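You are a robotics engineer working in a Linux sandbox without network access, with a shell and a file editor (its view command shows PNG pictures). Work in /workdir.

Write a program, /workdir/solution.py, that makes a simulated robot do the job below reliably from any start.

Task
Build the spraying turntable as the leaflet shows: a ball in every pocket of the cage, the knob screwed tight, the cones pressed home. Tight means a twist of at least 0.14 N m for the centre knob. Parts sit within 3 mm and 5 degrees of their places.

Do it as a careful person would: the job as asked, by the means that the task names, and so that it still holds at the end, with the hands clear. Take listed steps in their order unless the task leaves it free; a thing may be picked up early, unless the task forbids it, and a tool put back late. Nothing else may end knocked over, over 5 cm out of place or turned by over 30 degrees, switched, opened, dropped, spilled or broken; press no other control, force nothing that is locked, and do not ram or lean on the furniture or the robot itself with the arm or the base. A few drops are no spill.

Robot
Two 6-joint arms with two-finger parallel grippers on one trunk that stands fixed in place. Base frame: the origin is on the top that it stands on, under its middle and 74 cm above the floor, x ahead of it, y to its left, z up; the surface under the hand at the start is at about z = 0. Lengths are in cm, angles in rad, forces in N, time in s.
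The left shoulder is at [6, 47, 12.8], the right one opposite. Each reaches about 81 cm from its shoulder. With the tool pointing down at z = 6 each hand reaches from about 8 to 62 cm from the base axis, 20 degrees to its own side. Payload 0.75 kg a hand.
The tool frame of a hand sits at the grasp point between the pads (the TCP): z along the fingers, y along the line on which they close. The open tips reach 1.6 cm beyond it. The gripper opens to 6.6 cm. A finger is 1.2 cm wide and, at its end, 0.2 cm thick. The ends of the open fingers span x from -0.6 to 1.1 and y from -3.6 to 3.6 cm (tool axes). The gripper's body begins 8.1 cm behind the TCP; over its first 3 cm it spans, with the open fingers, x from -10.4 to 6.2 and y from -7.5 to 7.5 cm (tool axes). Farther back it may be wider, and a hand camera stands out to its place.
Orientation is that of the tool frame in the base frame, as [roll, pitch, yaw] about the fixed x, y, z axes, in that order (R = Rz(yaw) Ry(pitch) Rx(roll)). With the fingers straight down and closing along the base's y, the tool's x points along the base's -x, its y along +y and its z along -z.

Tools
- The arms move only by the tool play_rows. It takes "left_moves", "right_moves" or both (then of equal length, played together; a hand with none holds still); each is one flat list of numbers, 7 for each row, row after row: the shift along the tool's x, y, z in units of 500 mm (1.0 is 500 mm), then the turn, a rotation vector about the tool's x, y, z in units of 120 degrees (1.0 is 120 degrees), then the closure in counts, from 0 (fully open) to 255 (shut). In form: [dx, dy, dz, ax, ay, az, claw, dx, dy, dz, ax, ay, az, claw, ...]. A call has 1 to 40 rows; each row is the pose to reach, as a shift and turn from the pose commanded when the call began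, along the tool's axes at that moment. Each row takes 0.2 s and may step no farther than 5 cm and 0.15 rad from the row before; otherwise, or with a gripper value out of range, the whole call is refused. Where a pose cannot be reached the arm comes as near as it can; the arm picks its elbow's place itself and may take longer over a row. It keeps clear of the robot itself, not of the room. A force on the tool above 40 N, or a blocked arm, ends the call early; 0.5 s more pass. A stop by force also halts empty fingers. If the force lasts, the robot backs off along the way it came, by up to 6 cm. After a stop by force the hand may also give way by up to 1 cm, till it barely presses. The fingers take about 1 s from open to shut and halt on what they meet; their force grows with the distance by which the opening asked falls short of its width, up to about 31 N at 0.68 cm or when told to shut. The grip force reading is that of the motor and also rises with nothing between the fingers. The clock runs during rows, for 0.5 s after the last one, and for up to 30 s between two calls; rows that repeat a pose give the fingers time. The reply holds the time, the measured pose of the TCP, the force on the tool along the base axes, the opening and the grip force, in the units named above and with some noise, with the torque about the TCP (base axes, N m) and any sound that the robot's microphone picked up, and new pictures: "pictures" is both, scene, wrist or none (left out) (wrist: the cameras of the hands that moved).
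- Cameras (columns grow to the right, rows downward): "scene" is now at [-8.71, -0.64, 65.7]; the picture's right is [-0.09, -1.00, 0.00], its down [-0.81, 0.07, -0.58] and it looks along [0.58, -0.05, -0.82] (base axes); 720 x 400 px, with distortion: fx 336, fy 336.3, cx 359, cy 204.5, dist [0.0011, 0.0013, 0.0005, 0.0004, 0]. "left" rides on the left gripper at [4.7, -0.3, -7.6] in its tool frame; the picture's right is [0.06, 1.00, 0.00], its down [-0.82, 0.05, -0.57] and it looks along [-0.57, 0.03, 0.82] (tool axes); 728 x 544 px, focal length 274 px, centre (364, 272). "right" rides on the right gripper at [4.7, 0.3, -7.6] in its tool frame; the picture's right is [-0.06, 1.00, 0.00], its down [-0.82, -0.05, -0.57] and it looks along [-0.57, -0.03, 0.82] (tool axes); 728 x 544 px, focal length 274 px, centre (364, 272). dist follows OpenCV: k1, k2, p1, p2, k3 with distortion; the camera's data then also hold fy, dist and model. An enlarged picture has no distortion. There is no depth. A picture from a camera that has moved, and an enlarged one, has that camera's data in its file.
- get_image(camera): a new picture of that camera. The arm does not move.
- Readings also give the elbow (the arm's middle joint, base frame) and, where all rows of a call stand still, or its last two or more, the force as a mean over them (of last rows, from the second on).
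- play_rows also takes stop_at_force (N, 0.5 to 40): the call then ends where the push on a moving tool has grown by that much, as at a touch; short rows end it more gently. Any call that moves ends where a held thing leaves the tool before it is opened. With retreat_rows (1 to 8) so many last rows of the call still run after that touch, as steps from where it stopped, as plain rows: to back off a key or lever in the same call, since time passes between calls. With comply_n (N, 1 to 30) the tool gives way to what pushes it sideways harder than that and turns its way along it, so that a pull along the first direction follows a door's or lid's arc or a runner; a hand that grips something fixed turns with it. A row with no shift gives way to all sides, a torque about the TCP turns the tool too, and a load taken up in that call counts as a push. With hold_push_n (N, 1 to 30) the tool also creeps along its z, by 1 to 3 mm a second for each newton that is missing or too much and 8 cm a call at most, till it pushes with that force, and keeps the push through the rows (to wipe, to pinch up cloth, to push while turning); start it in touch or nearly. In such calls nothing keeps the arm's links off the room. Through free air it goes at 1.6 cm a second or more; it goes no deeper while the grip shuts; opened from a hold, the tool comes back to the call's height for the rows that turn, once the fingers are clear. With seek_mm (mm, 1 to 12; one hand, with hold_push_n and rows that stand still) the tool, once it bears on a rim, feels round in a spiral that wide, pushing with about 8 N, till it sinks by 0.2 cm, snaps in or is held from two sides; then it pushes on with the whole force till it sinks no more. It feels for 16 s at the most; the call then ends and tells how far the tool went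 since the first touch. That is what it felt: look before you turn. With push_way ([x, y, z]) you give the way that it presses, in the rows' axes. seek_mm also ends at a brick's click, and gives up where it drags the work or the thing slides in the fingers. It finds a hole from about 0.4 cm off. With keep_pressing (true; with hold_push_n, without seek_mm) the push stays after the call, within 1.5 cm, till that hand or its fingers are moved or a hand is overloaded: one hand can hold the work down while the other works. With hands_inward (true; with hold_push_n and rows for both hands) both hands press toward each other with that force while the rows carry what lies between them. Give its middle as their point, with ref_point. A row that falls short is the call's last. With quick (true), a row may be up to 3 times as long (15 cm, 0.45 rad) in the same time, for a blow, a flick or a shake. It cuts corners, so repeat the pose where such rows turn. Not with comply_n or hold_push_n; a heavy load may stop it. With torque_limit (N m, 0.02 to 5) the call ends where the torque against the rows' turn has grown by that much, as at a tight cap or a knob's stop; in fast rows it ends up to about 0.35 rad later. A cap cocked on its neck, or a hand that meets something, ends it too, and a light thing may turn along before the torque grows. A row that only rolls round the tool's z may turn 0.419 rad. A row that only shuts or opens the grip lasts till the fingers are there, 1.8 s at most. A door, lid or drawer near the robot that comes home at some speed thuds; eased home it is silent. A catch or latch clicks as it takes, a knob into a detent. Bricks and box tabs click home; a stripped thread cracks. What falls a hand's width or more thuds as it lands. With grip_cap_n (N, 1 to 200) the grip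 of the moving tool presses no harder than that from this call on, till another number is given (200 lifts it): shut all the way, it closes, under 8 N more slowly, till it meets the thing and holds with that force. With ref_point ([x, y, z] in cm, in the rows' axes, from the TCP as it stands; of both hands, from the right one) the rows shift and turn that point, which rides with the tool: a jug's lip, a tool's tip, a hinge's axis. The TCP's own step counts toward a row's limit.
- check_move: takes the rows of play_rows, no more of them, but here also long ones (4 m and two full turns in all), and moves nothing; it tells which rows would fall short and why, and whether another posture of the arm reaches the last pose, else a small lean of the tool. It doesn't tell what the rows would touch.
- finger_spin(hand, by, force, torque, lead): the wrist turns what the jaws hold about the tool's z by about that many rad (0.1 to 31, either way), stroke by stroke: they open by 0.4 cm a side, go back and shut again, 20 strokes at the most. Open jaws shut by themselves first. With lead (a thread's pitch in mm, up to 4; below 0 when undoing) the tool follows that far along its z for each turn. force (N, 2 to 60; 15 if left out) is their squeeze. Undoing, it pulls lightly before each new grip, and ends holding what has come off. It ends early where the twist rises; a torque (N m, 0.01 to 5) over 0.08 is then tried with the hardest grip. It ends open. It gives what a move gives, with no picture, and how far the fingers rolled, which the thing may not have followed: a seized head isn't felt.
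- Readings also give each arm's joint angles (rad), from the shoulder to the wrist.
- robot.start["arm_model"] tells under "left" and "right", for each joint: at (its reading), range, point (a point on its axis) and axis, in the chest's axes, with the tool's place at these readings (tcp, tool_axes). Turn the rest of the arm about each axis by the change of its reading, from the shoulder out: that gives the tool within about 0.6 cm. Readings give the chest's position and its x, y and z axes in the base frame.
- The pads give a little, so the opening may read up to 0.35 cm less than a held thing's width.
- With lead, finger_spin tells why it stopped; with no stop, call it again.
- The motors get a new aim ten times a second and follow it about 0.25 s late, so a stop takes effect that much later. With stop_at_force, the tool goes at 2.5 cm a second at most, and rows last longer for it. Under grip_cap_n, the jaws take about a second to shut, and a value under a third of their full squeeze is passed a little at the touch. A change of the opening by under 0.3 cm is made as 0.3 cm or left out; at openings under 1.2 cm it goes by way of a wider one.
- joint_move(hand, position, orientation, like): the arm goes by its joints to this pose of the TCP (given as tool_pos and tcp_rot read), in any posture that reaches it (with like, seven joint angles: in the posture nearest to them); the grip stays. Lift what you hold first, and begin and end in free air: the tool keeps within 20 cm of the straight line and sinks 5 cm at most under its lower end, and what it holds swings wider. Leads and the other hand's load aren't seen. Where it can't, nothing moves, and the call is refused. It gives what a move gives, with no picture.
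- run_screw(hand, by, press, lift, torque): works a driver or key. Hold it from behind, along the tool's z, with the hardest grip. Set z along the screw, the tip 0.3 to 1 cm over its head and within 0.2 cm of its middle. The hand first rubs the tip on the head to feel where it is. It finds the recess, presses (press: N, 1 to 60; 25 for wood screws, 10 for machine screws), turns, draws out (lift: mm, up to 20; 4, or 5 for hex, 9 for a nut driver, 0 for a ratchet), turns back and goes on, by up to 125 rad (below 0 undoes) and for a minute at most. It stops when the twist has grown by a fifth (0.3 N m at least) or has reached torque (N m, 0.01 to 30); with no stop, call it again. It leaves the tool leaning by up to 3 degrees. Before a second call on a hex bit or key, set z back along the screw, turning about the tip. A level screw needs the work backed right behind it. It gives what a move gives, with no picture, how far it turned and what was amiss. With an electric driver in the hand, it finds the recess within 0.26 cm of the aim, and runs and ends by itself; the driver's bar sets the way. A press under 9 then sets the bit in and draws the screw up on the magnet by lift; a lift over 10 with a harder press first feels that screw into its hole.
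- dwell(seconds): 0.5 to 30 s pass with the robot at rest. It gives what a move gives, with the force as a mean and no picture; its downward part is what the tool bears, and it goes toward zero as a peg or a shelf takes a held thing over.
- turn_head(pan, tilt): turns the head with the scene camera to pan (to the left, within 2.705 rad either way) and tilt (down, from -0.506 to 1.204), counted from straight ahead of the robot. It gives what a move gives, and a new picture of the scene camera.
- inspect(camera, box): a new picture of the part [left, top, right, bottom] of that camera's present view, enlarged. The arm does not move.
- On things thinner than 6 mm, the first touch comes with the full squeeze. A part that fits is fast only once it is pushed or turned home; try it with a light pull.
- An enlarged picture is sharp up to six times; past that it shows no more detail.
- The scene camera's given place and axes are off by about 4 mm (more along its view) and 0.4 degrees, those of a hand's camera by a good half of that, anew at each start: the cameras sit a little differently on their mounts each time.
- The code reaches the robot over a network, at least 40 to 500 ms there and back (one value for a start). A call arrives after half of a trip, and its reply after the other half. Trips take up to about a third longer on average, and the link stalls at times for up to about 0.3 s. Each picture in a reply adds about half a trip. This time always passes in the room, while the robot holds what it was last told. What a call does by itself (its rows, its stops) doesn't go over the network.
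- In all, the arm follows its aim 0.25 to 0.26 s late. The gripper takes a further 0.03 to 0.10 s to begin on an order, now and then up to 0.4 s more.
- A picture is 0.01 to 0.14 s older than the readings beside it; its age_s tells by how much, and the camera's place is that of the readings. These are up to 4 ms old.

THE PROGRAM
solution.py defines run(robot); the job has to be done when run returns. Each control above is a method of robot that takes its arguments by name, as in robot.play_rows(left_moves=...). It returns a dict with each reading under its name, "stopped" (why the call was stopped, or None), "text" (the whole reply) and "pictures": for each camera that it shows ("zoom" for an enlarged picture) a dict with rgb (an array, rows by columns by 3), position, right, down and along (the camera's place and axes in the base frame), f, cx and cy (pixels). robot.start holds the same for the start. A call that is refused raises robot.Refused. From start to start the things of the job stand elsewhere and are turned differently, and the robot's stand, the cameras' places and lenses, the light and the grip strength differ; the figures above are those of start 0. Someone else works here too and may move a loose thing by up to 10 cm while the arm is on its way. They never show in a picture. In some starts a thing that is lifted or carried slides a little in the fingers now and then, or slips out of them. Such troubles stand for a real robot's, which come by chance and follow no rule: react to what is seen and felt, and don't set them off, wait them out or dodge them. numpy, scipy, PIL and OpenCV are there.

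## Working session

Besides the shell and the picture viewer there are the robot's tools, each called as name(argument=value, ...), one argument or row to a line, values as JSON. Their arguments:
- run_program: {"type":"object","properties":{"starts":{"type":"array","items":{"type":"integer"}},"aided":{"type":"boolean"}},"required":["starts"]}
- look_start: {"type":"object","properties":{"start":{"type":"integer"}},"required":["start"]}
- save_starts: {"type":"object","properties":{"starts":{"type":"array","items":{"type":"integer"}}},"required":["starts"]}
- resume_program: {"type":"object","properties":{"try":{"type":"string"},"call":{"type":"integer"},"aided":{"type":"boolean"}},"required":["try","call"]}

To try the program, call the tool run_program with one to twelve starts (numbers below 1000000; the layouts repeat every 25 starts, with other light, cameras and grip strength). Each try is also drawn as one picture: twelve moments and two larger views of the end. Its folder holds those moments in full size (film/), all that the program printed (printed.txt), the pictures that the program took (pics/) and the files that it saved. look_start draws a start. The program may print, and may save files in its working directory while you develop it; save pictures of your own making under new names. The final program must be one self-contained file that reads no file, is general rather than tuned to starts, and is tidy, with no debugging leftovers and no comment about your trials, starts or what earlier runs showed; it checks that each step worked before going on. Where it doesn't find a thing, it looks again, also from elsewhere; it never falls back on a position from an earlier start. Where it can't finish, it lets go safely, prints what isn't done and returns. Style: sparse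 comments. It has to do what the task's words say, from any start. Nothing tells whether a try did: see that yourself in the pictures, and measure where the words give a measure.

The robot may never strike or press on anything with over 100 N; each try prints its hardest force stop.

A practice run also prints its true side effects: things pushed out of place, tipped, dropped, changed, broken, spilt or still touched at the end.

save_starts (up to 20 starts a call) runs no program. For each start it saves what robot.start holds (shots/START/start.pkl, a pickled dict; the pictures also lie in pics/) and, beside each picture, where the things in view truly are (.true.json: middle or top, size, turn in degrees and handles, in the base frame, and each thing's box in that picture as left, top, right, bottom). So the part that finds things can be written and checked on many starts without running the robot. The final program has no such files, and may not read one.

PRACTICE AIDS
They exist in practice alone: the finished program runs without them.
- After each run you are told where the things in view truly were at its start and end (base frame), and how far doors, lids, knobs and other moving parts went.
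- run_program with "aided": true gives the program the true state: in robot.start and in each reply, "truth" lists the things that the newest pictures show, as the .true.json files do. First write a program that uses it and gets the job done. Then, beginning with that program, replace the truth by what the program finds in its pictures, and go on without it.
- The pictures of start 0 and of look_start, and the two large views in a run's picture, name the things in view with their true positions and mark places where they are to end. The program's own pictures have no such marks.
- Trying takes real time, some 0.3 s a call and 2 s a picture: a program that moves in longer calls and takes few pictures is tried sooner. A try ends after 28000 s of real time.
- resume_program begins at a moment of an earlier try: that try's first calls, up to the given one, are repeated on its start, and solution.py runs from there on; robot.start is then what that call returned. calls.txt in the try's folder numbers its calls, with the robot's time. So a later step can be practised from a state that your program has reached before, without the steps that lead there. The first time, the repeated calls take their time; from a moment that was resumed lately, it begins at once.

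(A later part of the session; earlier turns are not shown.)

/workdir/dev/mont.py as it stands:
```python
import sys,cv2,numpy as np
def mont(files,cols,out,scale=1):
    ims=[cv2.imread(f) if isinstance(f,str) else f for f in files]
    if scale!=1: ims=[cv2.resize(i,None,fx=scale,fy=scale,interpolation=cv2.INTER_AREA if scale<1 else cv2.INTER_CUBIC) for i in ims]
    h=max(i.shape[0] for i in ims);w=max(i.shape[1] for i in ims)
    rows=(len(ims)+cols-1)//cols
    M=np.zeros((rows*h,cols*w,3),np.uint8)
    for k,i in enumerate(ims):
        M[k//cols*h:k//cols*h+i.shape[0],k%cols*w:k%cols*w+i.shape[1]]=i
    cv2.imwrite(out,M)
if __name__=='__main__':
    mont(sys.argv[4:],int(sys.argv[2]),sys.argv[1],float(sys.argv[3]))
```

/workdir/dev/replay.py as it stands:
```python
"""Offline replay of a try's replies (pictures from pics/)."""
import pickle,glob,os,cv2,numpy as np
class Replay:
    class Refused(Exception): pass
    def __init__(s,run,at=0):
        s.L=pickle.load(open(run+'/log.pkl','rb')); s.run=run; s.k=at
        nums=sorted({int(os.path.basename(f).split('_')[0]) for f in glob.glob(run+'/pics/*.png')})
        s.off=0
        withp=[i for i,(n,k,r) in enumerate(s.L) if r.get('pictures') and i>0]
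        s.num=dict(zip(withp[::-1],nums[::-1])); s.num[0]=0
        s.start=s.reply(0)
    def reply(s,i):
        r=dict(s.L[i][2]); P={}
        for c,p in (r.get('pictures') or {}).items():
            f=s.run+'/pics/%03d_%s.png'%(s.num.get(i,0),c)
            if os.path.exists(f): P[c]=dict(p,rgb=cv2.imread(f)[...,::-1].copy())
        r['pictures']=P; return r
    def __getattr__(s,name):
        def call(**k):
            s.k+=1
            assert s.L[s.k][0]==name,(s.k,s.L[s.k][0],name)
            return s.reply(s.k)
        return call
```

```bash
cd /workdir && cat src/c_finding.py src/e_bench.py
```

```text
from b_vision import *  #dev


# ---------------------------------------------------------------- finding things

TABLE_COLOUR = np.array([110.0, 130.0, 112.0])
UPRIGHT = (2, 2, 0, 0, 0, 0)
BLOCK_TOP, BOARD_TOP, LEAFLET_WIDTH, LEAFLET_LEAN = 1.6, 1.2, 42.0, 0.36


def resting_spread(shape, T=np.eye(4), height=0.0, tilt=0.0):
    """How a part on the table may differ from its guessed pose; a turn of a round one does not show."""
    return 2, 2, height, tilt, tilt, 0.4 * (shape.symmetry > 1 or T[2, 2] < 0.9)


class Block:
    """An obstacle: an upright box with rounded corners, whose front may lean back."""

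    def __init__(self, centre, half, radius, top, yaw=0.0, lean=0.0):
        self.back = inv(frame([*centre[:2], 0], about(Z, yaw)))
        self.half, self.radius, self.top, self.lean = np.array(half, float), radius, top, lean

    def distance(self, points):
        p = apply(self.back, points)
        dx = np.maximum(p[..., 0], self.lean * p[..., 2] - p[..., 0]) - self.half[0]
        dy, dz = abs(p[..., 1]) - self.half[1], p[..., 2] - self.top
        side = np.hypot(np.maximum(dx, 0), np.maximum(dy, 0)) + np.minimum(np.maximum(dx, dy), 0) - self.radius
        return np.hypot(np.maximum(side, 0), np.maximum(dz, 0)) + np.minimum(np.maximum(side, dz), 0)


class TopView:
    """A picture laid onto the table, with the table's colour as its reference."""
    step, height = 0.125, 1.2

    def __init__(self, view):
        self.view = view
        self.x, self.y = np.arange(2, 80, self.step), np.arange(-86, 76, self.step)
        self.points = np.stack(np.meshgrid(self.x, self.y, self.height, indexing='ij'), -1)[:, :, 0]
        uv = view.project(self.points)
        rgb, self.free = view.sample(uv), view.inside(uv, 2)
        middle = self.free & (abs(self.points[..., :2] - [38, -5]) < [28, 48]).all(-1)
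        lit = rgb[middle if middle.any() else self.free][::7]
        lit = lit[lit[:, 1] > 0.45 * np.percentile(lit[:, 1], 75)]
        self.gains = TABLE_COLOUR / np.median(lit, 0)
        self.r, self.g, self.b = np.moveaxis(rgb * self.gains, -1, 0).astype(np.float32) + 1
        self.yellow = (self.b < 0.38 * self.r) & (self.g > 0.66 * self.r) & (self.r > 60)
        self.dark = self.blur((self.g < 70) & (self.g < 1.1 * self.r + 2), 0.3) > 0.5

    def blur(self, image, size):
        return cv2.GaussianBlur(image.astype(np.float32), (0, 0), size / self.step)

    def disc(self, radius):
        n = 2 * int(radius / self.step) + 1
        return cv2.getStructuringElement(cv2.MORPH_ELLIPSE, (n, n))

    def morph(self, mask, kind, radius):
        return cv2.morphologyEx(mask.astype(np.uint8), kind, self.disc(radius)) > 0

    def blobs(self, mask, least, most):
        _, labels, stats, _ = cv2.connectedComponentsWithStats(mask.astype(np.uint8))
        areas = stats[:, cv2.CC_STAT_AREA] * self.step ** 2
        return [self.points[labels == k] for k in range(1, len(areas)) if least < areas[k] < most]

    def peaks(self, score, least, apart, most):
        score, found = np.where(self.free, score, -np.inf), []
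        for _ in range(most):
            i, j = np.unravel_index(score.argmax(), score.shape)
            if score[i, j] < least:
                break
            found.append(self.points[i, j])
            score[np.ix_(abs(self.x - self.x[i]) < apart, abs(self.y - self.y[j]) < apart)] = -np.inf
        return found

    def rule_out(self, blocks):
        """Leave out what lies in or behind these obstacles."""
        coarse = self.points[::4, ::4]
        for z in np.r_[0:14:1.2, 15:27:3]:
            for block in blocks:
                if z <= block.top:
                    hit = block.distance(self.view.at_height(coarse, z)) < 0
                    self.free &= ~hit.repeat(4, 0).repeat(4, 1)[:len(self.x), :len(self.y)]

    def rule_out_spheres(self, centres, radii):
        eye, coarse = self.view.eye(), self.points[::4, ::4]
        for centre, radius in zip(centres, radii):
            hit = Sphere(radius).hides(eye - centre, coarse - centre) & ((coarse - eye) @ (centre - eye) > 0)
            self.free &= ~hit.repeat(4, 0).repeat(4, 1)[:len(self.x), :len(self.y)]

    def walls(self):
        green = (self.g - self.r) / self.g
        across = np.percentile(green[(self.x > 20) & (self.x < 65)], 70, 0) > 0.07
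        along = np.percentile(green[:, (self.y > -55) & (self.y < 45)], 75, 1) > 0.07
        right, back = self.y[across.argmax()], self.x[::-1][along[::-1].argmax()]
        return [Block((40, right - 50), (99, 49), 0, 99), Block((back + 51, 0), (50, 199), 0, 99)]

    def leaflets(self):
        """Standing sheets, by the long, straight, white edge at their foot."""
        n, slopes, found = int(LEAFLET_WIDTH / self.step), np.arange(-0.2, 0.2, 0.008), []
        white = (self.b[6:] > 150) & (self.b[6:] > 0.85 * self.r[6:]) & (abs(self.x[6:, None] - 54) < 14)
        rise = (np.clip(self.b[6:] - self.b[:-6] - 20, 0, 60) * white - 20) * self.view.inside(self.view.project(self.points[6:]))
        rise, ys = np.pad(rise.astype(np.float32), ((0, 0), (0, n // 2))), self.y[0] + self.step * np.arange(0, len(self.y) + n // 2, 2)
        lines = (cv2.warpAffine(rise, np.array([[1, 0, 0], [k, 1, k * self.y[0] / self.step]]), rise.shape[::-1]) for k in slopes)
        score = np.array([cv2.blur(line, (n, 3), borderType=cv2.BORDER_CONSTANT)[::2, ::2] for line in lines])
        for _ in range(2):
            k, i, j = np.unravel_index(score.argmax(), score.shape)
            if score[k, i, j] > 5:
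                foot = self.view.at_height(np.array([self.x[2 * i + 3] - slopes[k] * ys[j], ys[j], self.height]), 0)
                found.append(Block(foot + about(Z, slopes[k]) @ [9.2, 0, 0], (9.7, LEAFLET_WIDTH / 2), 0.3, 26.5, slopes[k], LEAFLET_LEAN))
            score[:, :, abs(ys - ys[j]) < LEAFLET_WIDTH + 2] = 0
        return found

    def clutter(self):
        """Wooden boards and dark boxes."""
        wood = (self.r > 1.03 * self.g) & (self.b < 0.75 * self.r) & ~self.morph(self.yellow, cv2.MORPH_DILATE, 0.4)
        wood = self.morph(self.morph(wood & self.free, cv2.MORPH_OPEN, 0.3), cv2.MORPH_CLOSE, 1)
        dark, found = self.morph(self.dark & self.free, cv2.MORPH_OPEN, 2.2), []
        for mask, top in ((wood, BLOCK_TOP), (dark, 7)):
            for blob in self.blobs(mask, 18, 400):
                centre, size, angle = cv2.minAreaRect(blob[:, :2].astype(np.float32))
                height = BOARD_TOP if mask is wood and min(size) > 8 else top
                found.append(Block(centre, np.array(size) / 2, 0, height, np.radians(angle)))
        return found

    def discs(self, shape):
        """Likely middles of the base, the cage or the platter."""
        grey = (self.r + self.g + self.b) / 3
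        look = {BASE: (self.g < 1.09 * self.r) & (self.b > 0.9 * self.r) & (grey > 50) & (grey < 150),
                CAGE: self.b > 1.35 * self.r, PLATTER: self.b > 160}[shape].astype(np.float32)
        inner, outer = self.disc(shape.solids[0, 3] - 0.3), self.disc(shape.solids[0, 3] + 2.5)
        within, near = (cv2.filter2D(look, -1, k.astype(np.float32)) for k in (inner, outer))
        return self.peaks(within / inner.sum() - (near - within) / (outer.sum() - inner.sum()), 0.2, 6, 3)

    def spots(self, image, size):
        """How much each place looks like a round, bright spot."""
        (xx, xy), (_, yy) = (np.gradient(d, self.step) for d in np.gradient(self.blur(image, size), self.step))
        return -(xx + yy) / 2 - np.hypot((xx - yy) / 2, xy)

    def colours(self, point, *radii):
        return self.view.colours(point, *radii) * self.gains[:, None]

    def balls(self):
        """Highlights with a round, grey body about them, on the table or on wood."""
        found = []
        for point in self.peaks(self.spots(self.b, 0.55), 15, 1.5, 40):
            score, T = slide(self.view, BALL, frame(point), 1.0)
            point = self.view.at_height(T[:3, 3], BALL.radius)
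            r, g, b = self.colours(point, 0.35, 0.7)
            steel = abs((r - b).mean()) < 0.22 * g.mean() and g.mean() > 100 and np.ptp(g) > 0.35 * g.mean()
            r, g, b = self.colours(point, 1.7, 2.1)
            ground = ((g > 1.07 * np.maximum(r, b)) | (b < 0.8 * r)).mean()
            if score > 0.38 and steel and score + 0.3 * ground > 0.58:
                found.append((score + 0.3 * ground, frame(point)))
        return distinct(found, 1.8)

    def knobs(self):
        found = []
        for point in self.peaks(self.spots(-np.log(self.g), 1.1), 0.04, 3, 16):
            _, T = slide(self.view, KNOB, frame(self.view.at_height(point, 0.9) - 0.9 * Z), 1.0)
            share, T = best_fit([self.view], KNOB, [frame(self.view.at_height(T[:3, 3], 0))], UPRIGHT, (3, 2, 2))
            r, g, b = self.colours(T[:3, 3] + 0.9 * Z, 0.5, 1.0)
            if share > 0.6 and np.median(g) < 85 and np.median(g / r) < 1.12:
                found.append((share, T))
        return distinct(found, 2)

    def cones(self, boards):
        mask, found = self.morph(self.yellow & self.free, cv2.MORPH_OPEN, 0.2), []
        for blob in self.blobs(mask, 3, 70):
            for _ in range(4):
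                if len(blob) * self.step ** 2 < 3:
                    break
                share, T = self.cone_at(blob, boards)
                if share < 0.4:
                    break
                found.append((share, T))
                back = inv(T)
                blob = blob[~CONE.hides(apply(back, self.view.eye()), apply(back, blob) * 0.85 + 0.35 * Z, -9.0)]
        return distinct(found, 2)

    def cone_at(self, blob, boards):
        """The resting pose whose outline covers most of the blob, fitted to the edges."""
        blob, eye = blob[::4], self.view.eye()
        seeds = [blob.mean(0)] + (list(blob[::len(blob) // 6]) if len(blob) * 4 * self.step ** 2 > 16 else [])
        ranked = []
        for seed in seeds:
            on_wood = any(b.distance(self.view.at_height(seed, 3.2) * [1, 1, 0]) < 0 for b in boards)
            for rest in cone_rests(on_wood):
                middle = apply(rest, [0, 0, 2.45])
                T = shifted(rest, self.view.at_height(seed, middle[2]) - middle)
                back = inv(T)
                ranked.append((CONE.hides(apply(back, eye), apply(back, blob), -9.0).sum(), T))
        ranked.sort(key=lambda r: -r[0])
        fits = []
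        for _, T in ranked[:10] + [r for r in ranked if r[1][2, 2] > 0.9][:1]:
            carrier = Body(frame(T[:3, 3]), resting_spread(CONE, T))
            body = Body(frame(R=T), parent=carrier)
            share, T = fit([(self.view, CONE, body)], self.reaches(T[:3, 3]))[0], body.world()
            middle = apply(T, [0, 0, 1.75])
            on_wood = any(b.distance(middle * [1, 1, 0]) < 0 for b in boards)
            fits.append((share + 0.06 * (T[2, 2] > 0.9) - 0.2 * (on_wood != (middle[2] > 2)), T))
        return max(fits, key=lambda f: f[0])

    def reaches(self, point):
        reach = max(0.6 * self.view.f / norm(point - self.view.eye()), 4)
        return reach, 0.6 * reach, 2.5, 2


def cone_rests(on_wood):
    """How a cone can rest: on its side, on its flank, and in or on a board."""
    lying = [frame([0, 0, 1.3], about(Y, np.pi / 2)), frame([0, 0, 2.155], about(Y, 1.9635))]
    if on_wood:
        lying.append(shifted(lying[0], BOARD_TOP * Z))
    rests = [frame(R=about(Z, yaw)) @ T for T in lying for yaw in around(16)]
    return rests + [frame([0, 0, BLOCK_TOP - PEG])] * int(on_wood)


def distinct(found, apart):
    """The poses, best first, without those that repeat a better one."""
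    kept = []
    for share, T in sorted(found, key=lambda f: -f[0]):
        if all(norm(T[:3, 3] - other[:3, 3]) > apart for other in kept):
            kept.append(T)
            SHARES.append((share, T))  #dev
    return kept
SHARES = []  #dev
from d_arm import *  #dev


# ---------------------------------------------------------------- the bench: what lies where

SPINS = frame(R=about(Z, around(24)))


class Kind:
    """A kind of part: its shape, its width in the grip, and the leans of the hand that can take it."""

    def __init__(self, name, shape, weight, width, middle, depth, leans):
        self.name, self.shape, self.weight, self.width, self.middle = name, shape, weight, width, middle * Z
        self.opening, self.leans = width + 1.8, np.array(sorted({s * a for a in leans for s in (-1, 1)}))
        self.awkward = np.array([leans[abs(a)] for a in self.leans], float)
        inset = np.outer(0.25 * abs(np.sin(self.leans)) * (shape is CONE) - depth, Z) - 0.25 * X * (shape is not KNOB)
        self.grips = frame(self.middle, about(Y, self.leans) @ DOWN) @ frame(inset)
        if shape is BALL:
            self.bulk = np.array([[0, 0, 0, BALL.radius]])
        elif shape.solids[0, 3] > 5:
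            plate = np.concatenate([ring(int(3 * r) + 1, r, 0.5) for r in np.linspace(0, shape.solids[0, 3] - 0.5, 5)])
            self.bulk = np.c_[plate, np.full(len(plate), 0.5)]
        else:
            self.bulk = np.array([[0, 0, z, r] for z, r in ((0.5, 0.5), (1.75, 1.3), (3.2, 1), (4.6, 0.5))]
                                 if shape is CONE else [[0, 0, 1.5, 1.6]])

    def blocks(self, T):
        if self.shape is BALL or T[2, 2] < 0.7:
            return [Block(p, (0, 0), r, p[2] + r) for p, r in zip(apply(T, self.bulk[:, :3]), self.bulk[:, 3])]
        return [Block(apply(T, [x, y, z]), (0, 0), (r0 + r1) / 2, apply(T, [x, y, z])[2])
                for x, y, _, r0, z, r1 in self.shape.solids]


BASES = Kind('base', BASE, 10, 1.5, 0, 0, {0: 0})
CAGES = Kind('cage', CAGE, 2, 3.8, 1.7, 1.1, {0: 0, 0.25: 2, 0.5: 5})
PLATTERS = Kind('platter', PLATTER, 4, 3.8, 1.8, 1.0, {0: 0, 0.25: 2, 0.5: 5})
BALLS = Kind('ball', BALL, 0.6, 2.5, 0, 1.05, {0: 0, 0.25: 0.4, 0.5: 1.2, 0.75: 3})
KNOBS = Kind('knob', KNOB, 0.2, 3.15, 1.0, 1.0, {0: 0, 0.3: 50, 0.55: 52})
CONES = Kind('cone', CONE, 0.2, 2.6, 1.75, 1.15, {0: 0, 0.35: 0.3, 0.7: 0.5, 0.9: 0.7, 1.1: 1.5, 1.27: 3, 1.57: 50, 1.9: 50})
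SEAT = {BASES: 0.0, CAGES: 1.4, PLATTERS: 3.9}
LOWEST = {(KNOBS, 0): 2.8 * Z, **{(CONES, k): socket - PEG * Z for k, socket in enumerate(SOCKETS)}}


def levelled(T, z):
    return frame([*T[:2, 3], z], swing(T[:3, 2], Z) @ T[:3, :3])


class Bench:
    """What the head's camera tells of the room, the loose parts and the turntable as far as it is built."""

    def __init__(self, robot):
        self.robot, self.gains, self.camera = robot, 1.0, None
        self.room, self.clutter, self.loose = [], [], {}
        self.top, self.stack, self.fitted = BASES, None, {}
        self.own = [Block((0, 0), (0, 0), 6, 70)]
        for name in ('left', 'right'):
            shoulder = Chain(robot.start, name).shoulder
            self.own += [Block(shoulder, (0, 0), 12.5, 2.5), Block(shoulder, (0, 0), 8.5, 14)]

    def view(self, picture):
        return View(picture, self.camera, self.camera.prior, self.gains)

    def enlarge(self, low, high):
        """An enlargement between two corners, given as directions from the head's camera."""
        wide, size = self.wide, np.array(self.wide['rgb'].shape[1::-1])
        half = size * np.clip(max((high - low) * wide['f'] / size), 1 / 6, 1) / 2
        middle = np.clip((low + high) / 2 * wide['f'] + [wide['cx'], wide['cy']], half, size - half)
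        box = np.r_[middle - half, middle + half].round().astype(int).tolist()
        return self.view(self.robot.inspect(camera='scene', box=box)['pictures']['zoom'])

    def close_up(self, points):
        q = apply(inv(camera_pose(self.wide)), points)
        return self.enlarge((q[:, :2] / q[:, 2:]).min(0), (q[:, :2] / q[:, 2:]).max(0))

    def stack_view(self):
        return self.close_up(self.stack[:3, 3] + np.r_[ring(12, 10.5, -1), ring(12, 8.5, 6)])

    def panorama(self):
        self.wide = self.robot.turn_head(pan=0.0, tilt=0.95)['pictures']['scene']
        if self.camera is None:
            self.camera = Body(frame(self.wide['position']))
            gains = TopView(self.view(self.wide)).gains
            self.gains = gains / gains.mean()
        view, corner, tile = self.view(self.wide), np.array([-0.98, -0.31]), np.array([0.72, 0.4])
        corners = [corner + [0.66 * i, 0.37 * j] for i in range(3) for j in range(2)]
        view.paste([self.enlarge(c, c + tile) for c in corners], corner, np.array([2.04, 0.77]), 1000)
        return view

    def fit_disc(self, view, shape, guess):
        """A disc's pose near a guess, and the share of its edges that agree."""
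        height = 1.0 if self.stack is None else 0.0
        T = best_fit([view], shape, [guess], (2, 2, height, 0, 0, 0), (14, 9, 6))[1]
        return best_fit([view], shape, [spin(view, shape, T)], resting_spread(shape, height=height), (5, 4, 3, 2, 2))

    def find_disc(self, top, kind, z):
        fits = [self.fit_disc(top.view, kind.shape, frame(top.view.at_height(p, z + 1) - Z)) for p in top.discs(kind.shape)]
        share, T = max(fits, key=lambda f: f[0], default=(0, None))
        say('disc', kind.name, share, T[:3, 3] if share else None)  #dev
        return T if share > 0.35 else None

    def waiting(self):
        return [kind for kind in SEAT if SEAT[kind] > SEAT[self.top]]

    def survey(self):
        """Find everything anew. The arms have to be out of the way."""
        view = self.panorama()
        top = TopView(view)
        self.room = top.walls()
        top.rule_out(self.room)
        self.room += top.leaflets()
        top.rule_out(self.room[2:])
        for kind in self.waiting()[:self.stack is not None]:
            T = self.find_disc(top, kind, SEAT[kind])
            if T is not None and norm((T - self.stack)[:2, 3]) < 1:
                self.cover(kind, T)
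        discs = {k: self.find_disc(top, k, SEAT[k] * (k is self.top)) for k in [self.top] + self.waiting()}
        if self.stack is None and all(T is not None for T in discs.values()):
            bodies = {k: Body(levelled(T, 0), resting_spread(k.shape)) for k, T in discs.items()}
            self.camera.spread[:] = np.repeat([0.4, 0.007], 3)
            fit([(view, k.shape, b) for k, b in bodies.items()], (10, 6, 3, 2, 2))
            self.camera.spread[:] = 0
            discs, top = {k: b.T for k, b in bodies.items()}, TopView(view)
            top.rule_out(self.room)
        elif self.stack is None or discs[self.top] is None:
            raise Setback('the ' + ' and the '.join(k.name for k, T in discs.items() if T is None) + ' cannot be seen')
        self.restack(discs[self.top])
        self.check_seats()
        self.loose = {k: [discs[k]] * (discs[k] is not None) for k in self.waiting()}
        top.rule_out(self.own + self.stack_blocks() + self.loose_blocks())
        self.clutter = top.clutter()
        self.loose.update({kind: self.find_small(top, kind) for kind in (BALLS, KNOBS, CONES)})
        say('survey', self.stack[:3, 3], {k.name: np.array([T[:3, 3] for T in v]) for k, v in self.loose.items()})  #dev
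        show('survey', view, [(k.shape, Body(T)) for k, v in self.loose.items() for T in v] + [(self.top.shape, Body(self.stack))])  #dev

    def find_small(self, top, kind):
        if kind is CONES:
            return top.cones([b for b in self.clutter if b.top <= BLOCK_TOP])
        return [self.resting(top.view, kind, T) for T in (top.balls() if kind is BALLS else top.knobs())]

    def resting(self, view, kind, T, earlier=None):
        """A ball's or the knob's pose along the line of sight, on the table or on a board.

        Where the head saw it earlier, the two lines of sight should meet at that height.
        """
        low, options = BALL.radius * (kind is BALLS), []
        for board in [None] + [b for b in self.clutter if b.top <= BLOCK_TOP]:
            point = view.at_height(T[:3, 3], board.top + 0.92 * low if board else low)
            doubt = max(board.distance(point * [1, 1, 0]), -1) if board else 0
            if earlier is not None:
                doubt += min(norm(self.view(self.wide).at_height(earlier[:3, 3], point[2]) - point), 2.5)
            options.append((doubt, point))
        return frame(min(options, key=lambda o: o[0])[1])

    def restack(self, T):
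        """Take the top disc's new pose, in the turn nearest to the one it had."""
        options = levelled(T, SEAT[self.top]) @ frame(R=about(Z, around(self.top.shape.symmetry)))
        self.stack = options[0 if self.stack is None else (options[:, :3, 0] @ self.stack[:3, 0]).argmax()]

    def cover(self, kind, T):
        self.top, self.stack, self.fitted = kind, levelled(T, SEAT[kind]), {}

    def watch(self):
        """Follow the top disc in a close picture, as far as the arms let it be seen."""
        view, was = self.stack_view(), self.stack
        T = best_fit([view], self.top.shape, [was], UPRIGHT, (14, 9, 6))[1]
        body = Body(spin(view, self.top.shape, T), resting_spread(self.top.shape))
        share = fit(self.stack_sights(view, body), (5, 4, 3, 2, 2))[0]
        say('watch', share, twist(inv(was) @ body.T) * np.repeat([10, 57], 3))  #dev
        if share > 0.3:
            self.restack(body.T)
        return view

    def check_seats(self):
        """See which seats of the top disc are taken, and how high the knob and the cones stand."""
        view, self.fitted = self.watch(), {}
        if self.top is CAGES:
            for k, pocket in enumerate(POCKETS):
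                centre = apply(self.stack, pocket)
                brow = centre + 0.8 * unit(np.cross(np.cross(view.eye() - centre, Z), view.eye() - centre))
                r, _, b = view.colours(brow, 0.08, 0.16)
                say('   pocket', k, np.median(b / r))  #dev
                if np.median(b / r) < 1.45:
                    self.fitted[BALLS, k] = frame(pocket)
        if self.top is PLATTERS:
            for key, lowest in LOWEST.items():
                kind = key[0]
                r, g, b = view.colours(apply(self.stack, lowest + kind.middle + 0.3 * Z), 0.3, 0.6)
                guesses = [frame(lowest + z * Z) for z in (0, 0.35, 0.7)]
                share, T = best_fit([view], kind.shape, guesses, (0.1, 0.1, 0.5, 0.03, 0.03, 0), (6, 4, 2, 2), Body(self.stack))
                say('   seat', kind.name, key[1], share, (T[:3, 3] - lowest) * 10, np.median(b / r), np.median(g))  #dev
                if share > 0.4 and (np.median(b / r) < 0.5 if kind is CONES else np.median(g) < 90):
                    self.fitted[key] = T
        show('seats', view, [(k.shape, Body(self.stack @ T)) for (k, _), T in self.fitted.items()] + [(self.top.shape, Body(self.stack))])  #dev

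    def proud(self, key):
        """How far the knob or a cone stands above its lowest place."""
        return self.fitted[key][2, 3] - LOWEST[key][2] if key in self.fitted else np.inf

    def stack_sights(self, view, body, *blockers):
        parts = [(kind.shape, Body(T, parent=body)) for (kind, _), T in self.fitted.items()]
        return [(view, self.top.shape, body, parts + list(blockers))] + [(view, *p, blockers) for p in parts if p[0] is CONE]

    def stack_blocks(self, but=None):
        blocks = BASES.blocks(frame(self.stack[:3, 3] * [1, 1, 0])) + self.top.blocks(self.stack)
        return blocks + self.blocks_of([(kind, self.stack @ T) for (kind, _), T in self.fitted.items()], but)

    def loose_blocks(self, but=None):
        return self.blocks_of([(kind, T) for kind, poses in self.loose.items() for T in poses], but)

    def blocks_of(self, parts, but):
        return [b for kind, T in parts if but is None or norm((T - but)[:3, 3]) > 0.5 for b in kind.blocks(T)]

    def blocks(self, but=None):
        return self.room + self.own + self.clutter + self.stack_blocks(but) + self.loose_blocks(but)

    def remove(self, kind, part):
        self.loose[kind] = [T for T in self.loose[kind] if T is not part]

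    def recognise(self, view, kind, part):
        """The part's pose in a close picture, or None where it is no longer there."""
        if kind is BALLS:
            score, T = slide(view, BALL, part, 1.5)
            share, T = best_fit([view], BALL, [self.resting(view, kind, T, part)], UPRIGHT, (2.5, 2))
            say('ball seen', score, share, T[:3, 3] - part[:3, 3])  #dev
            return T if score > 0.43 else None
        guesses = [part]
        if kind is CONES:
            middle = apply(part, [0, 0, 2.45])
            rests = [T for T in cone_rests(middle[2] > 2) if T[:3, 2] @ part[:3, 2] > 0.75 or T[2, 2] > 0.9]
            guesses += [shifted(T, (middle - apply(T, [0, 0, 2.45])) * [1, 1, 0]) for T in rests]
        fits = []
        for guess in guesses:
            T = slide(view, kind.shape, guess, 1.5)[1]
            foot = view.at_height(apply(T, kind.middle), apply(guess, kind.middle)[2])
            carrier = Body(frame(foot), resting_spread(kind.shape, guess, *((0.3, 0.02) if kind in SEAT else (0.12, 0))))
            body = Body(frame(-guess[:3, :3] @ kind.middle, guess), parent=carrier)
            fits.append((fit([(view, kind.shape, body)], (14, 8, 5, 3, 2, 2))[0], body.world()))
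        share, T = max(fits, key=lambda f: f[0])
        say(kind.name, 'seen', share, T[:3, 3] - part[:3, 3], T[:3, 2], part[:3, 2])  #dev
        return T if share > 0.42 else None
```

```bash
cd /workdir && cat src/d_arm.py; cat dev/build.py; ls dev
```

```text
from c_finding import *  #dev


# ---------------------------------------------------------------- the arms

FULL_WIDTH = 6.6
ERROR_SPREAD = np.repeat([0.05, 0.7, 0.012, 0.25, 0.005], [6, 3, 3, 3, 3])
FRICTION = np.array([0.003, 0.014, 0.003, 0.002, 0.002, 0.002])
PRESLIDE = np.array([0.002, 0.004, 0.008, 0.004, 0.008, 0.003])
STIFFNESS = np.array([90, 240, 240, 78, 37, 10]) * 100.0

# Spheres that cover a hand: x, y, z, radius and wanted clearance. A finger's y counts from its pad.
FINGER = [(x, *rest) for xs, *rest in [((0.05, 0.6), 0.15, 1.3, 0.3, 0.35), ((-0.15, 0.75), 0.5, 0, 0.5, 0.5),
                                       ((-0.6, 1), 1.1, -2, 0.85, 0.7), ((-1.6, 0, 1.7), 1.8, -4.4, 1.35, 0.8),
                                       ((-0.9, 0.9), 1.9, -6.5, 1.3, 0.9)] for x in xs]
PALM = [(x, side * y, -8.8, 1.7, 1.2) for w, y in ((0.6, 6.5), (1.1, 4), (1.6, 1.3)) for x in (-w, w) for side in (-1, 1)]
PALM += [(4.8, 0, -8.3, 1.3, 1.2), (-5, 0, -11, 2.4, 1.5), (-8.8, -1, -11, 2.4, 1.2), (-8.8, 1, -11, 2.4, 1.2),
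         (0, 0, -13, 3.8, 1.5), (0, 0, -19, 4, 1.5)]


class Chain:
    """A six-joint arm with a spherical wrist, measured off the robot's own arm model."""

    def __init__(self, start, name):
        model, used, chest = start['arm_model'][name], [0, 1, 3, 4, 5, 6], np.array(start['chest axes']).T
        at, self.limits = np.array(model['at'])[used], np.array(model['range'])[used]
        point = np.array(model['point'])[used] @ chest.T + start['chest position']
        axis = unit(np.array(model['axis'])[used] @ chest.T)
        upper, fore = point[2] - point[1], point[4] - point[2]
        hand = chest @ model['tcp'] + start['chest position'] - point[4]
        ahead = np.cross(axis[1], Z)
        self.shoulder, self.upper, self.fore, self.hand = point[1], norm(upper), norm(fore), norm(hand)
        self.signs = np.sign([axis[0, 2], 1, 1, axis[3] @ fore, 1, axis[5] @ hand])
        self.lean = np.arctan2(upper @ ahead, upper[2]) - at[1]
        self.bend = np.arctan2(fore @ ahead, fore[2]) - at[1] - at[2]

    def links(self, q):
        """Tool pose, joint axes and points on them, for one posture or many."""
        a = np.moveaxis(q * self.signs, -1, 0)
        R1 = about(Z, a[0])
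        R2, R3 = R1 @ about(Y, a[1] + self.lean), R1 @ about(Y, a[1] + a[2] + self.bend)
        R4 = R3 @ about(Z, a[3])
        R5 = R4 @ about(Y, a[4])
        elbow = self.shoulder + self.upper * R2[..., 2]
        wrist, shoulder = elbow + self.fore * R3[..., 2], self.shoulder + 0 * elbow
        axes = np.stack([R1[..., 2], R1[..., 1], R1[..., 1], R3[..., 2], R4[..., 1], R5[..., 2]], -2)
        tool = frame(wrist + self.hand * R5[..., 2], R5 @ about(Z, a[5]))
        return tool, axes * self.signs[:, None], np.stack([shoulder, shoulder, elbow, wrist, wrist, wrist], -2)

    def forward(self, q):
        return self.links(q)[0]

    def levers(self, q):
        """How fast each joint raises the tool."""
        tool, axes, points = self.links(q)
        return np.cross(axes, tool[..., None, :3, 3] - points)[..., 2]

    def inverse(self, T):
        """The posture with the elbow up and the wrist bent down; NaN out of reach."""
        R = T[..., :3, :3]
        w = T[..., :3, 3] - self.hand * R[..., 2] - self.shoulder
        heading = np.arctan2(w[..., 1], w[..., 0])
        cos = (norm(w) ** 2 - self.upper ** 2 - self.fore ** 2) / (2 * self.upper * self.fore)
        knee = np.arccos(np.clip(cos, -1, 1))
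        rise = np.arccos(unit(w)[..., 2]) - np.arctan2(self.fore * np.sin(knee), self.upper + self.fore * np.cos(knee))
        M = np.swapaxes(about(Z, heading) @ about(Y, rise + knee), -1, -2) @ R
        q = np.stack([heading, rise - self.lean, knee + self.lean - self.bend, np.arctan2(M[..., 1, 2], M[..., 0, 2]),
                      np.arccos(np.clip(M[..., 2, 2], -1, 1)), np.arctan2(M[..., 2, 1], -M[..., 2, 0])], -1)
        return np.where((abs(cos) < 1)[..., None], q * self.signs, np.nan)


class Arm:
    """Moves a hand to true poses, allowing for the errors of its readings and for its joints' sag and friction."""

    def __init__(self, robot, name):
        self.robot, self.name, self.chain = robot, name, Chain(robot.start, name)
        self.error, self.error_cov, self.sightings = np.zeros(18), np.diag(ERROR_SPREAD ** 2), []
        self.claw, self.load, self.held, self.gains = 0, None, None, 1.0
        self.parked, self.command_known = False, False
        self.note(robot.start)
        self.command, self.way, self.trim = self.q, np.zeros(6), np.zeros(6)
        self.camera = inv(self.chain.forward(self.q)) @ camera_pose(robot.start['pictures'][name])
        self.sag, self.evidence = np.array([0, 0.018, 0.008, 0.04, 0.028, 0]), np.full(6, 0.3)

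    def note(self, reply):
        rotation = Rotation.from_euler('xyz', reply[self.name + '_tcp_rot']).as_matrix()
        self.q = self.chain.inverse(frame(reply[self.name + '_tool_pos'], rotation))
        if np.isnan(self.q).any():
            self.q = np.delete(reply[self.name + '_joint angles'], 2)
        self.heard = str(reply.get('heard', ''))
        self.width, self.force, self.moment = (np.array(reply[self.name + k]) for k in ('_width', '_ft_force', '_moment'))

    # The readings are off by an offset of each joint, of the arm's foot and of the camera on its mount.

    def foot(self, error):
        return frame(self.chain.shoulder) @ untwist(error[6:12]) @ frame(-self.chain.shoulder)

    def pose(self, q=None):
        return self.foot(self.error) @ self.chain.forward((self.q if q is None else q) + self.error[:6])

    def posture(self, T):
        return (self.chain.inverse(inv(self.foot(self.error)) @ T) - self.error[:6] + np.pi) % (2 * np.pi) - np.pi

    def camera_model(self, q):
        """Where the camera's mount is in these postures, and how that changes with the errors."""
        def mount(e):
            return self.foot(e) @ self.chain.forward(q + e[:6]) @ untwist(e[12:])

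        here = mount(self.error)
        return here, np.stack([twist(inv(here) @ mount(self.error + 1e-4 * e)) / 1e-4 for e in np.eye(18)], -1)

    def learn(self, hand):
        """Refit the errors with one more sighting of the hand's true pose."""
        floor = np.diag(np.repeat([0.03, 0.0015], 3) ** 2)
        self.sightings.append((self.q, hand.T @ untwist(self.error[12:]), inv(np.linalg.cholesky(hand.cov + floor))))
        q, seen, root = (np.array(a) for a in zip(*self.sightings))
        for step in range(6):
            here, J = self.camera_model(q)
            miss = (root @ twist(inv(here) @ seen)[..., None])[..., 0]
            weight = 1 / np.sqrt(1 + (miss ** 2).sum(1) / 15 * min(step, 1))[:, None]
            A, prior = (root @ J * weight[..., None]).reshape(-1, 18), ERROR_SPREAD ** -2
            self.error_cov = inv(A.T @ A + np.diag(prior))
            self.error = self.error + self.error_cov @ (A.T @ (miss * weight).ravel() - prior * self.error)
        say('learn', self.name, (miss ** 2).sum(1), self.error[:6] * 1e3, self.error[12:15])  #dev

    def look(self, spread=(0,) * 6, box=None):
        """A picture from the hand, and the hand as a body that carries it."""
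        if box is None:
            picture = self.robot.get_image(camera=self.name)['pictures'][self.name]
        else:
            picture = self.robot.inspect(camera=self.name, box=box)['pictures']['zoom']
        read = camera_pose(picture) @ inv(self.camera)
        hand = Body(self.pose(), spread)
        return View(picture, hand, read @ inv(untwist(self.error[12:])), self.gains), hand

    # Moving.

    def follow(self, path, pace=3.5, rest=0):
        """Go through these postures, with the command leading each joint by what it sags and sticks."""
        ways = []
        for step in np.diff(np.r_[[self.q], path], axis=0):
            self.way = np.clip(self.way + 2 * step / PRESLIDE, -1, 1)
            ways.append(self.way)
        sag = self.sag / 50 + (self.load.weight if self.load else 0) / STIFFNESS
        lead = sag * self.chain.levers(path) + FRICTION * ways + self.trim
        self.play(np.r_[[self.command], path + lead], pace, rest)

    def play(self, commands, pace, rest):
        poses = self.chain.forward(commands)
        steps = twist(inv(poses[:-1]) @ poses[1:])
        time = np.r_[0, np.cumsum(np.maximum(norm(steps[:, :3]) / pace, norm(steps[:, 3:]) / 0.13) + 1e-9)]
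        knots = np.arange(int(time[-1] + 1) + 2)
        speed = np.minimum(np.minimum(knots[1:], knots[:0:-1]), 2)
        when = np.cumsum(np.r_[speed, np.zeros(rest)]) / speed.sum() * time[-1]
        rows = np.array([np.interp(when, time, joint) for joint in commands.T]).T
        for k in range(0, len(rows), 40):
            self.send(rows[k:k + 40])

    def send(self, commands, **options):
        """Play these postures as rows. False where a torque limit ended them."""
        moves = twist(inv(self.chain.forward(self.command)) @ self.chain.forward(commands))
        rows = np.c_[moves[:, :3] / 50, moves[:, 3:] / np.radians(120), np.full(len(moves), self.claw)]
        self.parked = False
        reply = self.robot.play_rows(**{self.name + '_moves': rows.ravel().tolist()}, **options)
        self.note(reply)
        stop = reply['stopped'] or 'out of reach' * ('out of reach' in reply['text'])
        self.command, self.command_known = (self.q, False) if stop else (commands[-1], self.command_known)
        if stop and 'torque grew' not in stop:
            raise Setback(f'the {self.name} arm {stop}')
        return not stop

    def wrist(self):
        return self.command[5] * self.chain.signs[5]

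    def roll(self, to, step=0.4, **options):
        """Turn the wrist alone to this angle about the tool's z. False where a torque limit ended that."""
        span = abs(to - self.wrist())
        angles = np.linspace(self.wrist(), to, int(span / step) + 2)[1:] * self.chain.signs[5]
        rows = np.c_[np.tile(self.command[:5], (len(angles), 1)), angles]
        return all(self.send(chunk, **options) for chunk in np.array_split(rows, int(span / 2.8) + 1))

    def torque(self):
        """The wrist's torque about the tool's axis, as a mean at rest."""
        self.send(np.tile(self.command, (4, 1)))
        return -self.moment @ self.pose()[:3, 2]

    def jump(self, T):
        """Go by the joints to this pose as read, which also makes the command known."""
        angles = Rotation.from_matrix(T[:3, :3]).as_euler('xyz')
        q = self.chain.inverse(T)
        self.note(self.robot.joint_move(hand=self.name, position=T[:3, 3].tolist(), orientation=angles.tolist(),
                                        like=np.insert(q, 2, 0).tolist()))
        self.command, self.command_known = q, True

    def straight(self, start, goal, n=8):
        turned = twist(inv(start) @ goal)[3:]
        t = np.arange(1, n + 1)[:, None] / n
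        path = self.posture(frame(start[:3, 3] + t * (goal - start)[:3, 3], start[:3, :3] @ turn(t * turned)))
        if not (abs(np.diff(np.r_[[self.posture(start)], path], axis=0)) < 0.6).all():
            raise Setback('a pose is out of reach')
        return path

    def go(self, goal, pace=1.5):
        self.follow(self.straight(self.pose(), goal), pace)

    def rise(self, height, pace=1.5):
        """Go straight up, or by the shoulder alone where the arm is too stretched for that."""
        goal = shifted(self.pose(), height * Z)
        if self.posture(goal)[2] > 0.2:
            return self.go(goal, pace)
        self.follow(self.q + np.eye(6)[1:2] * height / self.chain.levers(self.q)[1], pace)

    def correct(self, goal, gain=0.6):
        self.trim = np.clip(self.trim + gain * (self.posture(goal) - self.q), -0.035, 0.035)

    def travel(self, path):
        self.trim = np.zeros(6)
        self.follow(path)
        levers, miss = self.chain.levers(self.q) / 50, np.clip(path[-1] - self.q, -0.015, 0.015)
        say('arrive', self.name, 1e3 * (path[-1] - self.q), self.way, 1e3 * self.sag, self.load and self.load.name, levers)  #dev
        if self.load is None and self.command_known:
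            self.evidence += levers ** 2
            self.sag += levers * miss / self.evidence
        self.trim = 0.5 * miss

    def miss(self, goal):
        """How far the held part, or else the point between the fingertips, is from where it would be at the goal."""
        point = self.held[:3, 3] if self.load else 1.5 * Z
        return apply(goal, point) - apply(self.pose(), point)

    def settle(self, goal, across, height=0.15, tries=6):
        """Go to a pose close by, and nudge the hand till it is there."""
        for _ in range(tries):
            miss = self.miss(goal)
            if norm(miss[:2]) < across and abs(miss[2]) < height:
                return True
            aim = shifted(goal, -miss[2] * Z) if abs(miss[2]) < height * 0.6 else goal
            self.go(aim, 1.0)
            say('   settle', self.miss(goal) * 10, 1e3 * (self.posture(aim) - self.q))  #dev
            self.correct(aim)
        return False

    def enter(self, mouth, depth):
        """Lower the held part that deep past the pose of first touch, by the shoulder alone, which holds the line best."""
        q, shoulder = self.posture(mouth), np.eye(6)[1]
        dip = shoulder / -self.chain.levers(q)[1]
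        self.settle(self.pose(q - 0.35 * dip), 0.06, 0.2, 5)
        say('   hover', self.miss(mouth) * 10)  #dev
        level = self.command + FRICTION * (1 - self.way) * shoulder - self.miss(mouth)[2] * dip
        self.way[1] = 1
        for sunk in depth + np.array([-0.05, 0.3, 0.6]):
            self.play(np.array([self.command, level + sunk * dip]), 0.5, 2)
            say('   enter', sunk, self.miss(mouth) * 10, self.force)  #dev
            if self.miss(mouth)[2] > depth:
                return True
        return False

    def press(self, at, force):
        """Lead the joints so that the hand bears straight down on what it touches, on the line through this pose."""
        q = self.posture(shifted(at, -self.miss(at)[2] * Z))
        self.follow((q - force * self.chain.levers(q) / STIFFNESS)[None], 0.5, 3)
        say('   press', force, self.force, self.miss(at) * 10, 1e3 * (q - self.q), self.width, self.heard)  #dev

    def holding(self):
        return -0.6 < self.width - self.load.width < 0.3

    def set_opening(self, width):
        self.claw = int(np.clip(255 * (1 - width / FULL_WIDTH), 0, 255))

    def grip(self, width):
        self.set_opening(width)
        self.send(self.command[None])

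    # The room that the arm takes.

    def spheres(self, q, opening, loaded=False):
        """Centres, radii and wanted clearances of spheres that cover the arm and what it holds."""
        hand = [(x, side * (opening / 2 + y), *rest) for x, y, *rest in FINGER for side in (-1, 1)] + PALM
        if loaded and self.load:
            hand += [(*p, r, 1.2) for p, r in zip(apply(self.held, self.load.bulk[:, :3]), self.load.bulk[:, 3])]
        hand = np.array(hand)
        tool, axes, points = self.chain.links(q + self.error[:6])
        elbow, wrist, upper = points[:, 2], points[:, 3], points[:, 2] - points[:, 1]
        links = [elbow - 0.2 * np.cross(axes[:, 1], upper)] + [elbow + t * (wrist - elbow) for t in (0.25, 0.5, 0.75)]
        centres = np.concatenate([hand[:, :3] @ np.swapaxes(tool[:, :3, :3], 1, 2) + tool[:, None, :3, 3], np.stack(links, 1)], 1)
        return apply(self.foot(self.error), centres), np.r_[hand[:, 3], [3.5] * 4], np.r_[hand[:, 4], [1.5] * 4]

    def cost(self, q, opening, blocks, loaded=False):
        """How unfit each posture is: 1 is a little awkward, 10 and more is near or in a collision."""
        cost, ok = np.full(len(q), np.inf), ~np.isnan(q).any(1)
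        if not ok.any():
            return cost
        q = q[ok]
        centres, radii, wanted = self.spheres(q, opening, loaded)
        gap = centres[..., 2] - radii
        lowest, radii = gap - wanted, np.broadcast_to(radii, gap.shape)
        for block in blocks:
            near = lowest < block.top
            gap[near] = np.minimum(gap[near], block.distance(centres[near]) - radii[near])
        crowding = 12 * (np.maximum(1 - gap / wanted, 0) ** 2).max(1)
        low, high = self.chain.limits.T + [[0.15], [-0.15]]
        low, high = np.maximum(low, [-9, -9, 0.3, -2.3, 0.55, -9]), np.minimum(high, [9, 9, 9, 2.3, 9, 9])
        strain = 10 * (np.maximum(np.maximum(low - q, q - high), 0) / [0.1, 0.1, 0.25, 0.5, 0.25, 0.1]) ** 2
        cost[ok] = crowding + strain.sum(1)
        return cost

    def route(self, goal, blocks, opening):
        """The straight way in the joints, bent upward and inward as far as it takes to be clear."""
        t = np.arange(1, 25)[:, None] / 24
        direct = self.q + t * (self.posture(goal) - self.q)
        if np.isnan(direct).any():
            raise Setback('a pose is out of reach')
        poses, bump = self.pose(direct), np.minimum(2 * np.sin(np.pi * t), 1)
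        inward = unit((self.chain.shoulder - poses[:, :3, 3]) * [1, 1, 0])
        best, least = direct, np.inf
        for lift, pull in [(0, 0)] + [(a, b) for a in (0, 2.5, 5, 9, 14, 20) for b in (0, 5, 12) if a or b]:
            path = self.posture(shifted(poses, bump * (lift * Z + pull * inward))) if lift or pull else direct
            if (abs(np.diff(np.r_[[self.q], path], axis=0)) < 0.5).all():
                cost = self.cost(path, opening, blocks, True).sum() + 0.15 * (lift + pull)
                if cost < least:
                    best, least = path, cost
            if least < 0.3:
                break
        say('route', self.name, goal[:3, 3], least, best[-1])  #dev
        return best
import sys,glob,re
mode=sys.argv[1]
lines=[l for f in sorted(glob.glob('/workdir/src/[a-z]_*.py')) for l in open(f).read().splitlines(True)]
lines=[l for l in lines if not re.match(r'from [a-z]_\w+ import',l)]
if mode=='final':
    s=''.join(l for l in lines if not l.rstrip().endswith('#dev'))
    s=re.sub(r'\n{4,}','\n\n\n',s).rstrip()+'\n'
else:
    s=''.join(lines)+open('/workdir/dev/tail.py').read()
    if len(sys.argv)>2: s+=open(sys.argv[2]).read()
compile(s,'solution.py','exec'); open('/workdir/solution.py','w').write(s)
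__pycache__
an1.py
an10.py
an2.py
an3.py
an4.py
an5.py
an6.py
an7.py
an8.py
an9.py
build.py
cmds.py
ed.py
guard.py
join.py
kin.py
lg.sh
lib0.py
m1.png
m2.png
m3.png
m4.png
mont.py
pano.py
poses.pkl
replay.py
shapes.py
sol_dev.py
sumr.py
t_aim.py
t_ball.py
t_ballh.py
t_cam.py
t_find.py
t_hand.py
t_ortho.py
tail.py
tr.py
vis.py
x1.py
x_head.py
x_peck.py
```

```bash
cd /workdir && cp -r src src_bak3 && cat dev/tail.py && cat dev/ed.py && cat dev/t_ballh.py && python3 dev/mont.py dev/m1.png 2 1 runs/034_start17/seen/228_3_take.jpg runs/034_start17/seen/240_6_take.jpg runs/034_start17/seen/252_9_take.jpg runs/034_start17/seen/264_2_take.jpg
```

```text
# ---- development hooks
import sys as _sys, pickle as _pickle, time as _time, traceback as _tb, os as _os, io as _io
_sys.path.insert(0, '/workdir/dev')
from guard import Guard as _Guard
np.set_printoptions(suppress=True, precision=2, linewidth=250)
_S = {'n': 0, 'robot': None, 'base': 0}
def _calls(): return _S['base'] + len(_S['robot'].log) - 1 if _S['robot'] else 0
def say(*a):
    with open('log.txt', 'a') as f:
        print('%d' % _calls(), *[('%.2f' % x if isinstance(x, float) else ' '.join(str(x).split())) for x in a], file=f)
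def show(name, view, items):
    im = np.clip(view.rgb, 0, 255).astype(np.uint8)[..., ::-1].copy()
    for shape, body in items:
        for u in outline(view, shape, body)[1]:
            cv2.circle(im, tuple(int(x * 16) for x in u), 9, (0, 0, 255), -1, cv2.LINE_AA, 4)
    _S['n'] += 1
    _os.makedirs('seen', exist_ok=True); cv2.imwrite('seen/%03d_%d_%s.jpg' % (_calls(), _S['n'] % 10, name), im, [1, 92])
_KINDS = {k: v for k, v in globals().items() if isinstance(v, (Kind, Shape, Sphere))}
class _P(_pickle.Pickler):
    def persistent_id(s, o):
        if o is _S['robot']: return 'robot'
        if isinstance(o, type) and o.__module__ == __name__: return 'class ' + o.__name__
        for k, v in _KINDS.items():
            if o is v: return k
class _U(_pickle.Unpickler):
    def persistent_load(s, k): return _S['robot'] if k == 'robot' else globals()[k.split()[-1]]
def mark(job, name):
    say('=====', name, 'clock', [r['clock'] for _, _, r in _S['robot'].log if 'clock' in r][-1], 'real', _time.time() - _S['robot'].t0)
    _os.makedirs('state', exist_ok=True)
    with open('state/%d.pkl' % _calls(), 'wb') as f: _P(f).dump(job)
def _load(path):
    _S['base'] = int(_os.path.basename(path)[:-4])
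    return _U(open(path, 'rb')).load()
_run = run
def run(robot):
    robot = _S['robot'] = _Guard(robot, total=4500, idle=120)
    try:
        if '_trial' in globals(): _trial(robot)
        else: _run(robot)
    except Exception:
        say(_tb.format_exc()); print(_tb.format_exc()[-900:])
    finally:
        say('end real', _time.time() - robot.t0)
        _pickle.dump([(n, k, {a: ({c: {x: y for x, y in p.items() if x != 'rgb'} for c, p in b.items()} if a == 'pictures' else b) for a, b in r.items()}) for n, k, r in robot.log], open('log.pkl', 'wb'))
def sub(f,a,b):
    f='/workdir/src/'+f; s=open(f).read(); assert s.count(a)==1,(f,s.count(a),a); open(f,'w').write(s.replace(a,b))
def cut(f,a,b,new):
    """replace from the start of a up to the start of b"""
    f='/workdir/src/'+f; s=open(f).read(); assert s.count(a)==1,(f,s.count(a),a); i=s.index(a); j=s.index(b,i) if b else len(s); open(f,'w').write(s[:i]+new+s[j:])
import sys,glob,os,re,pickle
sys.path.insert(0,'/workdir/dev'); os.chdir('/tmp')
import numpy as np, sol_dev as S
from replay import Replay
from sol_dev import *
np.set_printoptions(precision=2,suppress=True,linewidth=200)
for run in sys.argv[1:]:
    run='/workdir/runs/'+run; R=Replay(run); S._S['robot']=R
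    states=sorted(int(os.path.basename(f)[:-4]) for f in glob.glob(run+'/state/*.pkl'))
    for l in open(run+'/log.txt'):
        if 'ball seen' not in l: continue
        n=int(l.split()[0]); st=max(s for s in states if s<n)
        job=S._U(open(run+'/state/%d.pkl'%st,'rb')).load()
        name=R.L[n][1]['camera']; arm=[a for a in job.arms if a.name==name][0]
        arm.note(R.L[n-1][2]); R.k=n-1; view,hand=arm.look()
        T=R.L[n][2]['truth']; T=T['things'] if isinstance(T,dict) else T
        tip=apply(arm.pose(),4*Z)
        c=min([np.array(t['centre']) for t in T if 'steel ball' in t['name']] or [tip],key=lambda c:norm(c-tip))
        out=[]
        for z in (1.25,2.2):
            sc,G=slide(view,BALL,frame(view.at_height(c,z)),1.5)
            G=frame(view.at_height(G[:3,3],z))
            s0,F0=best_fit([view],BALL,[G],UPRIGHT,(2.5,2))
            s1,F1=best_fit([view],BALL,[G],(2,2,1,0,0,0),(5,3,2,2))
            out.append('z%.2f sc %.2f fixed %.2f free %.2f %s'%(z,sc,s0,s1,F1[:3,3]-c))
        print(n,name[0],c,' | '.join(out))
```

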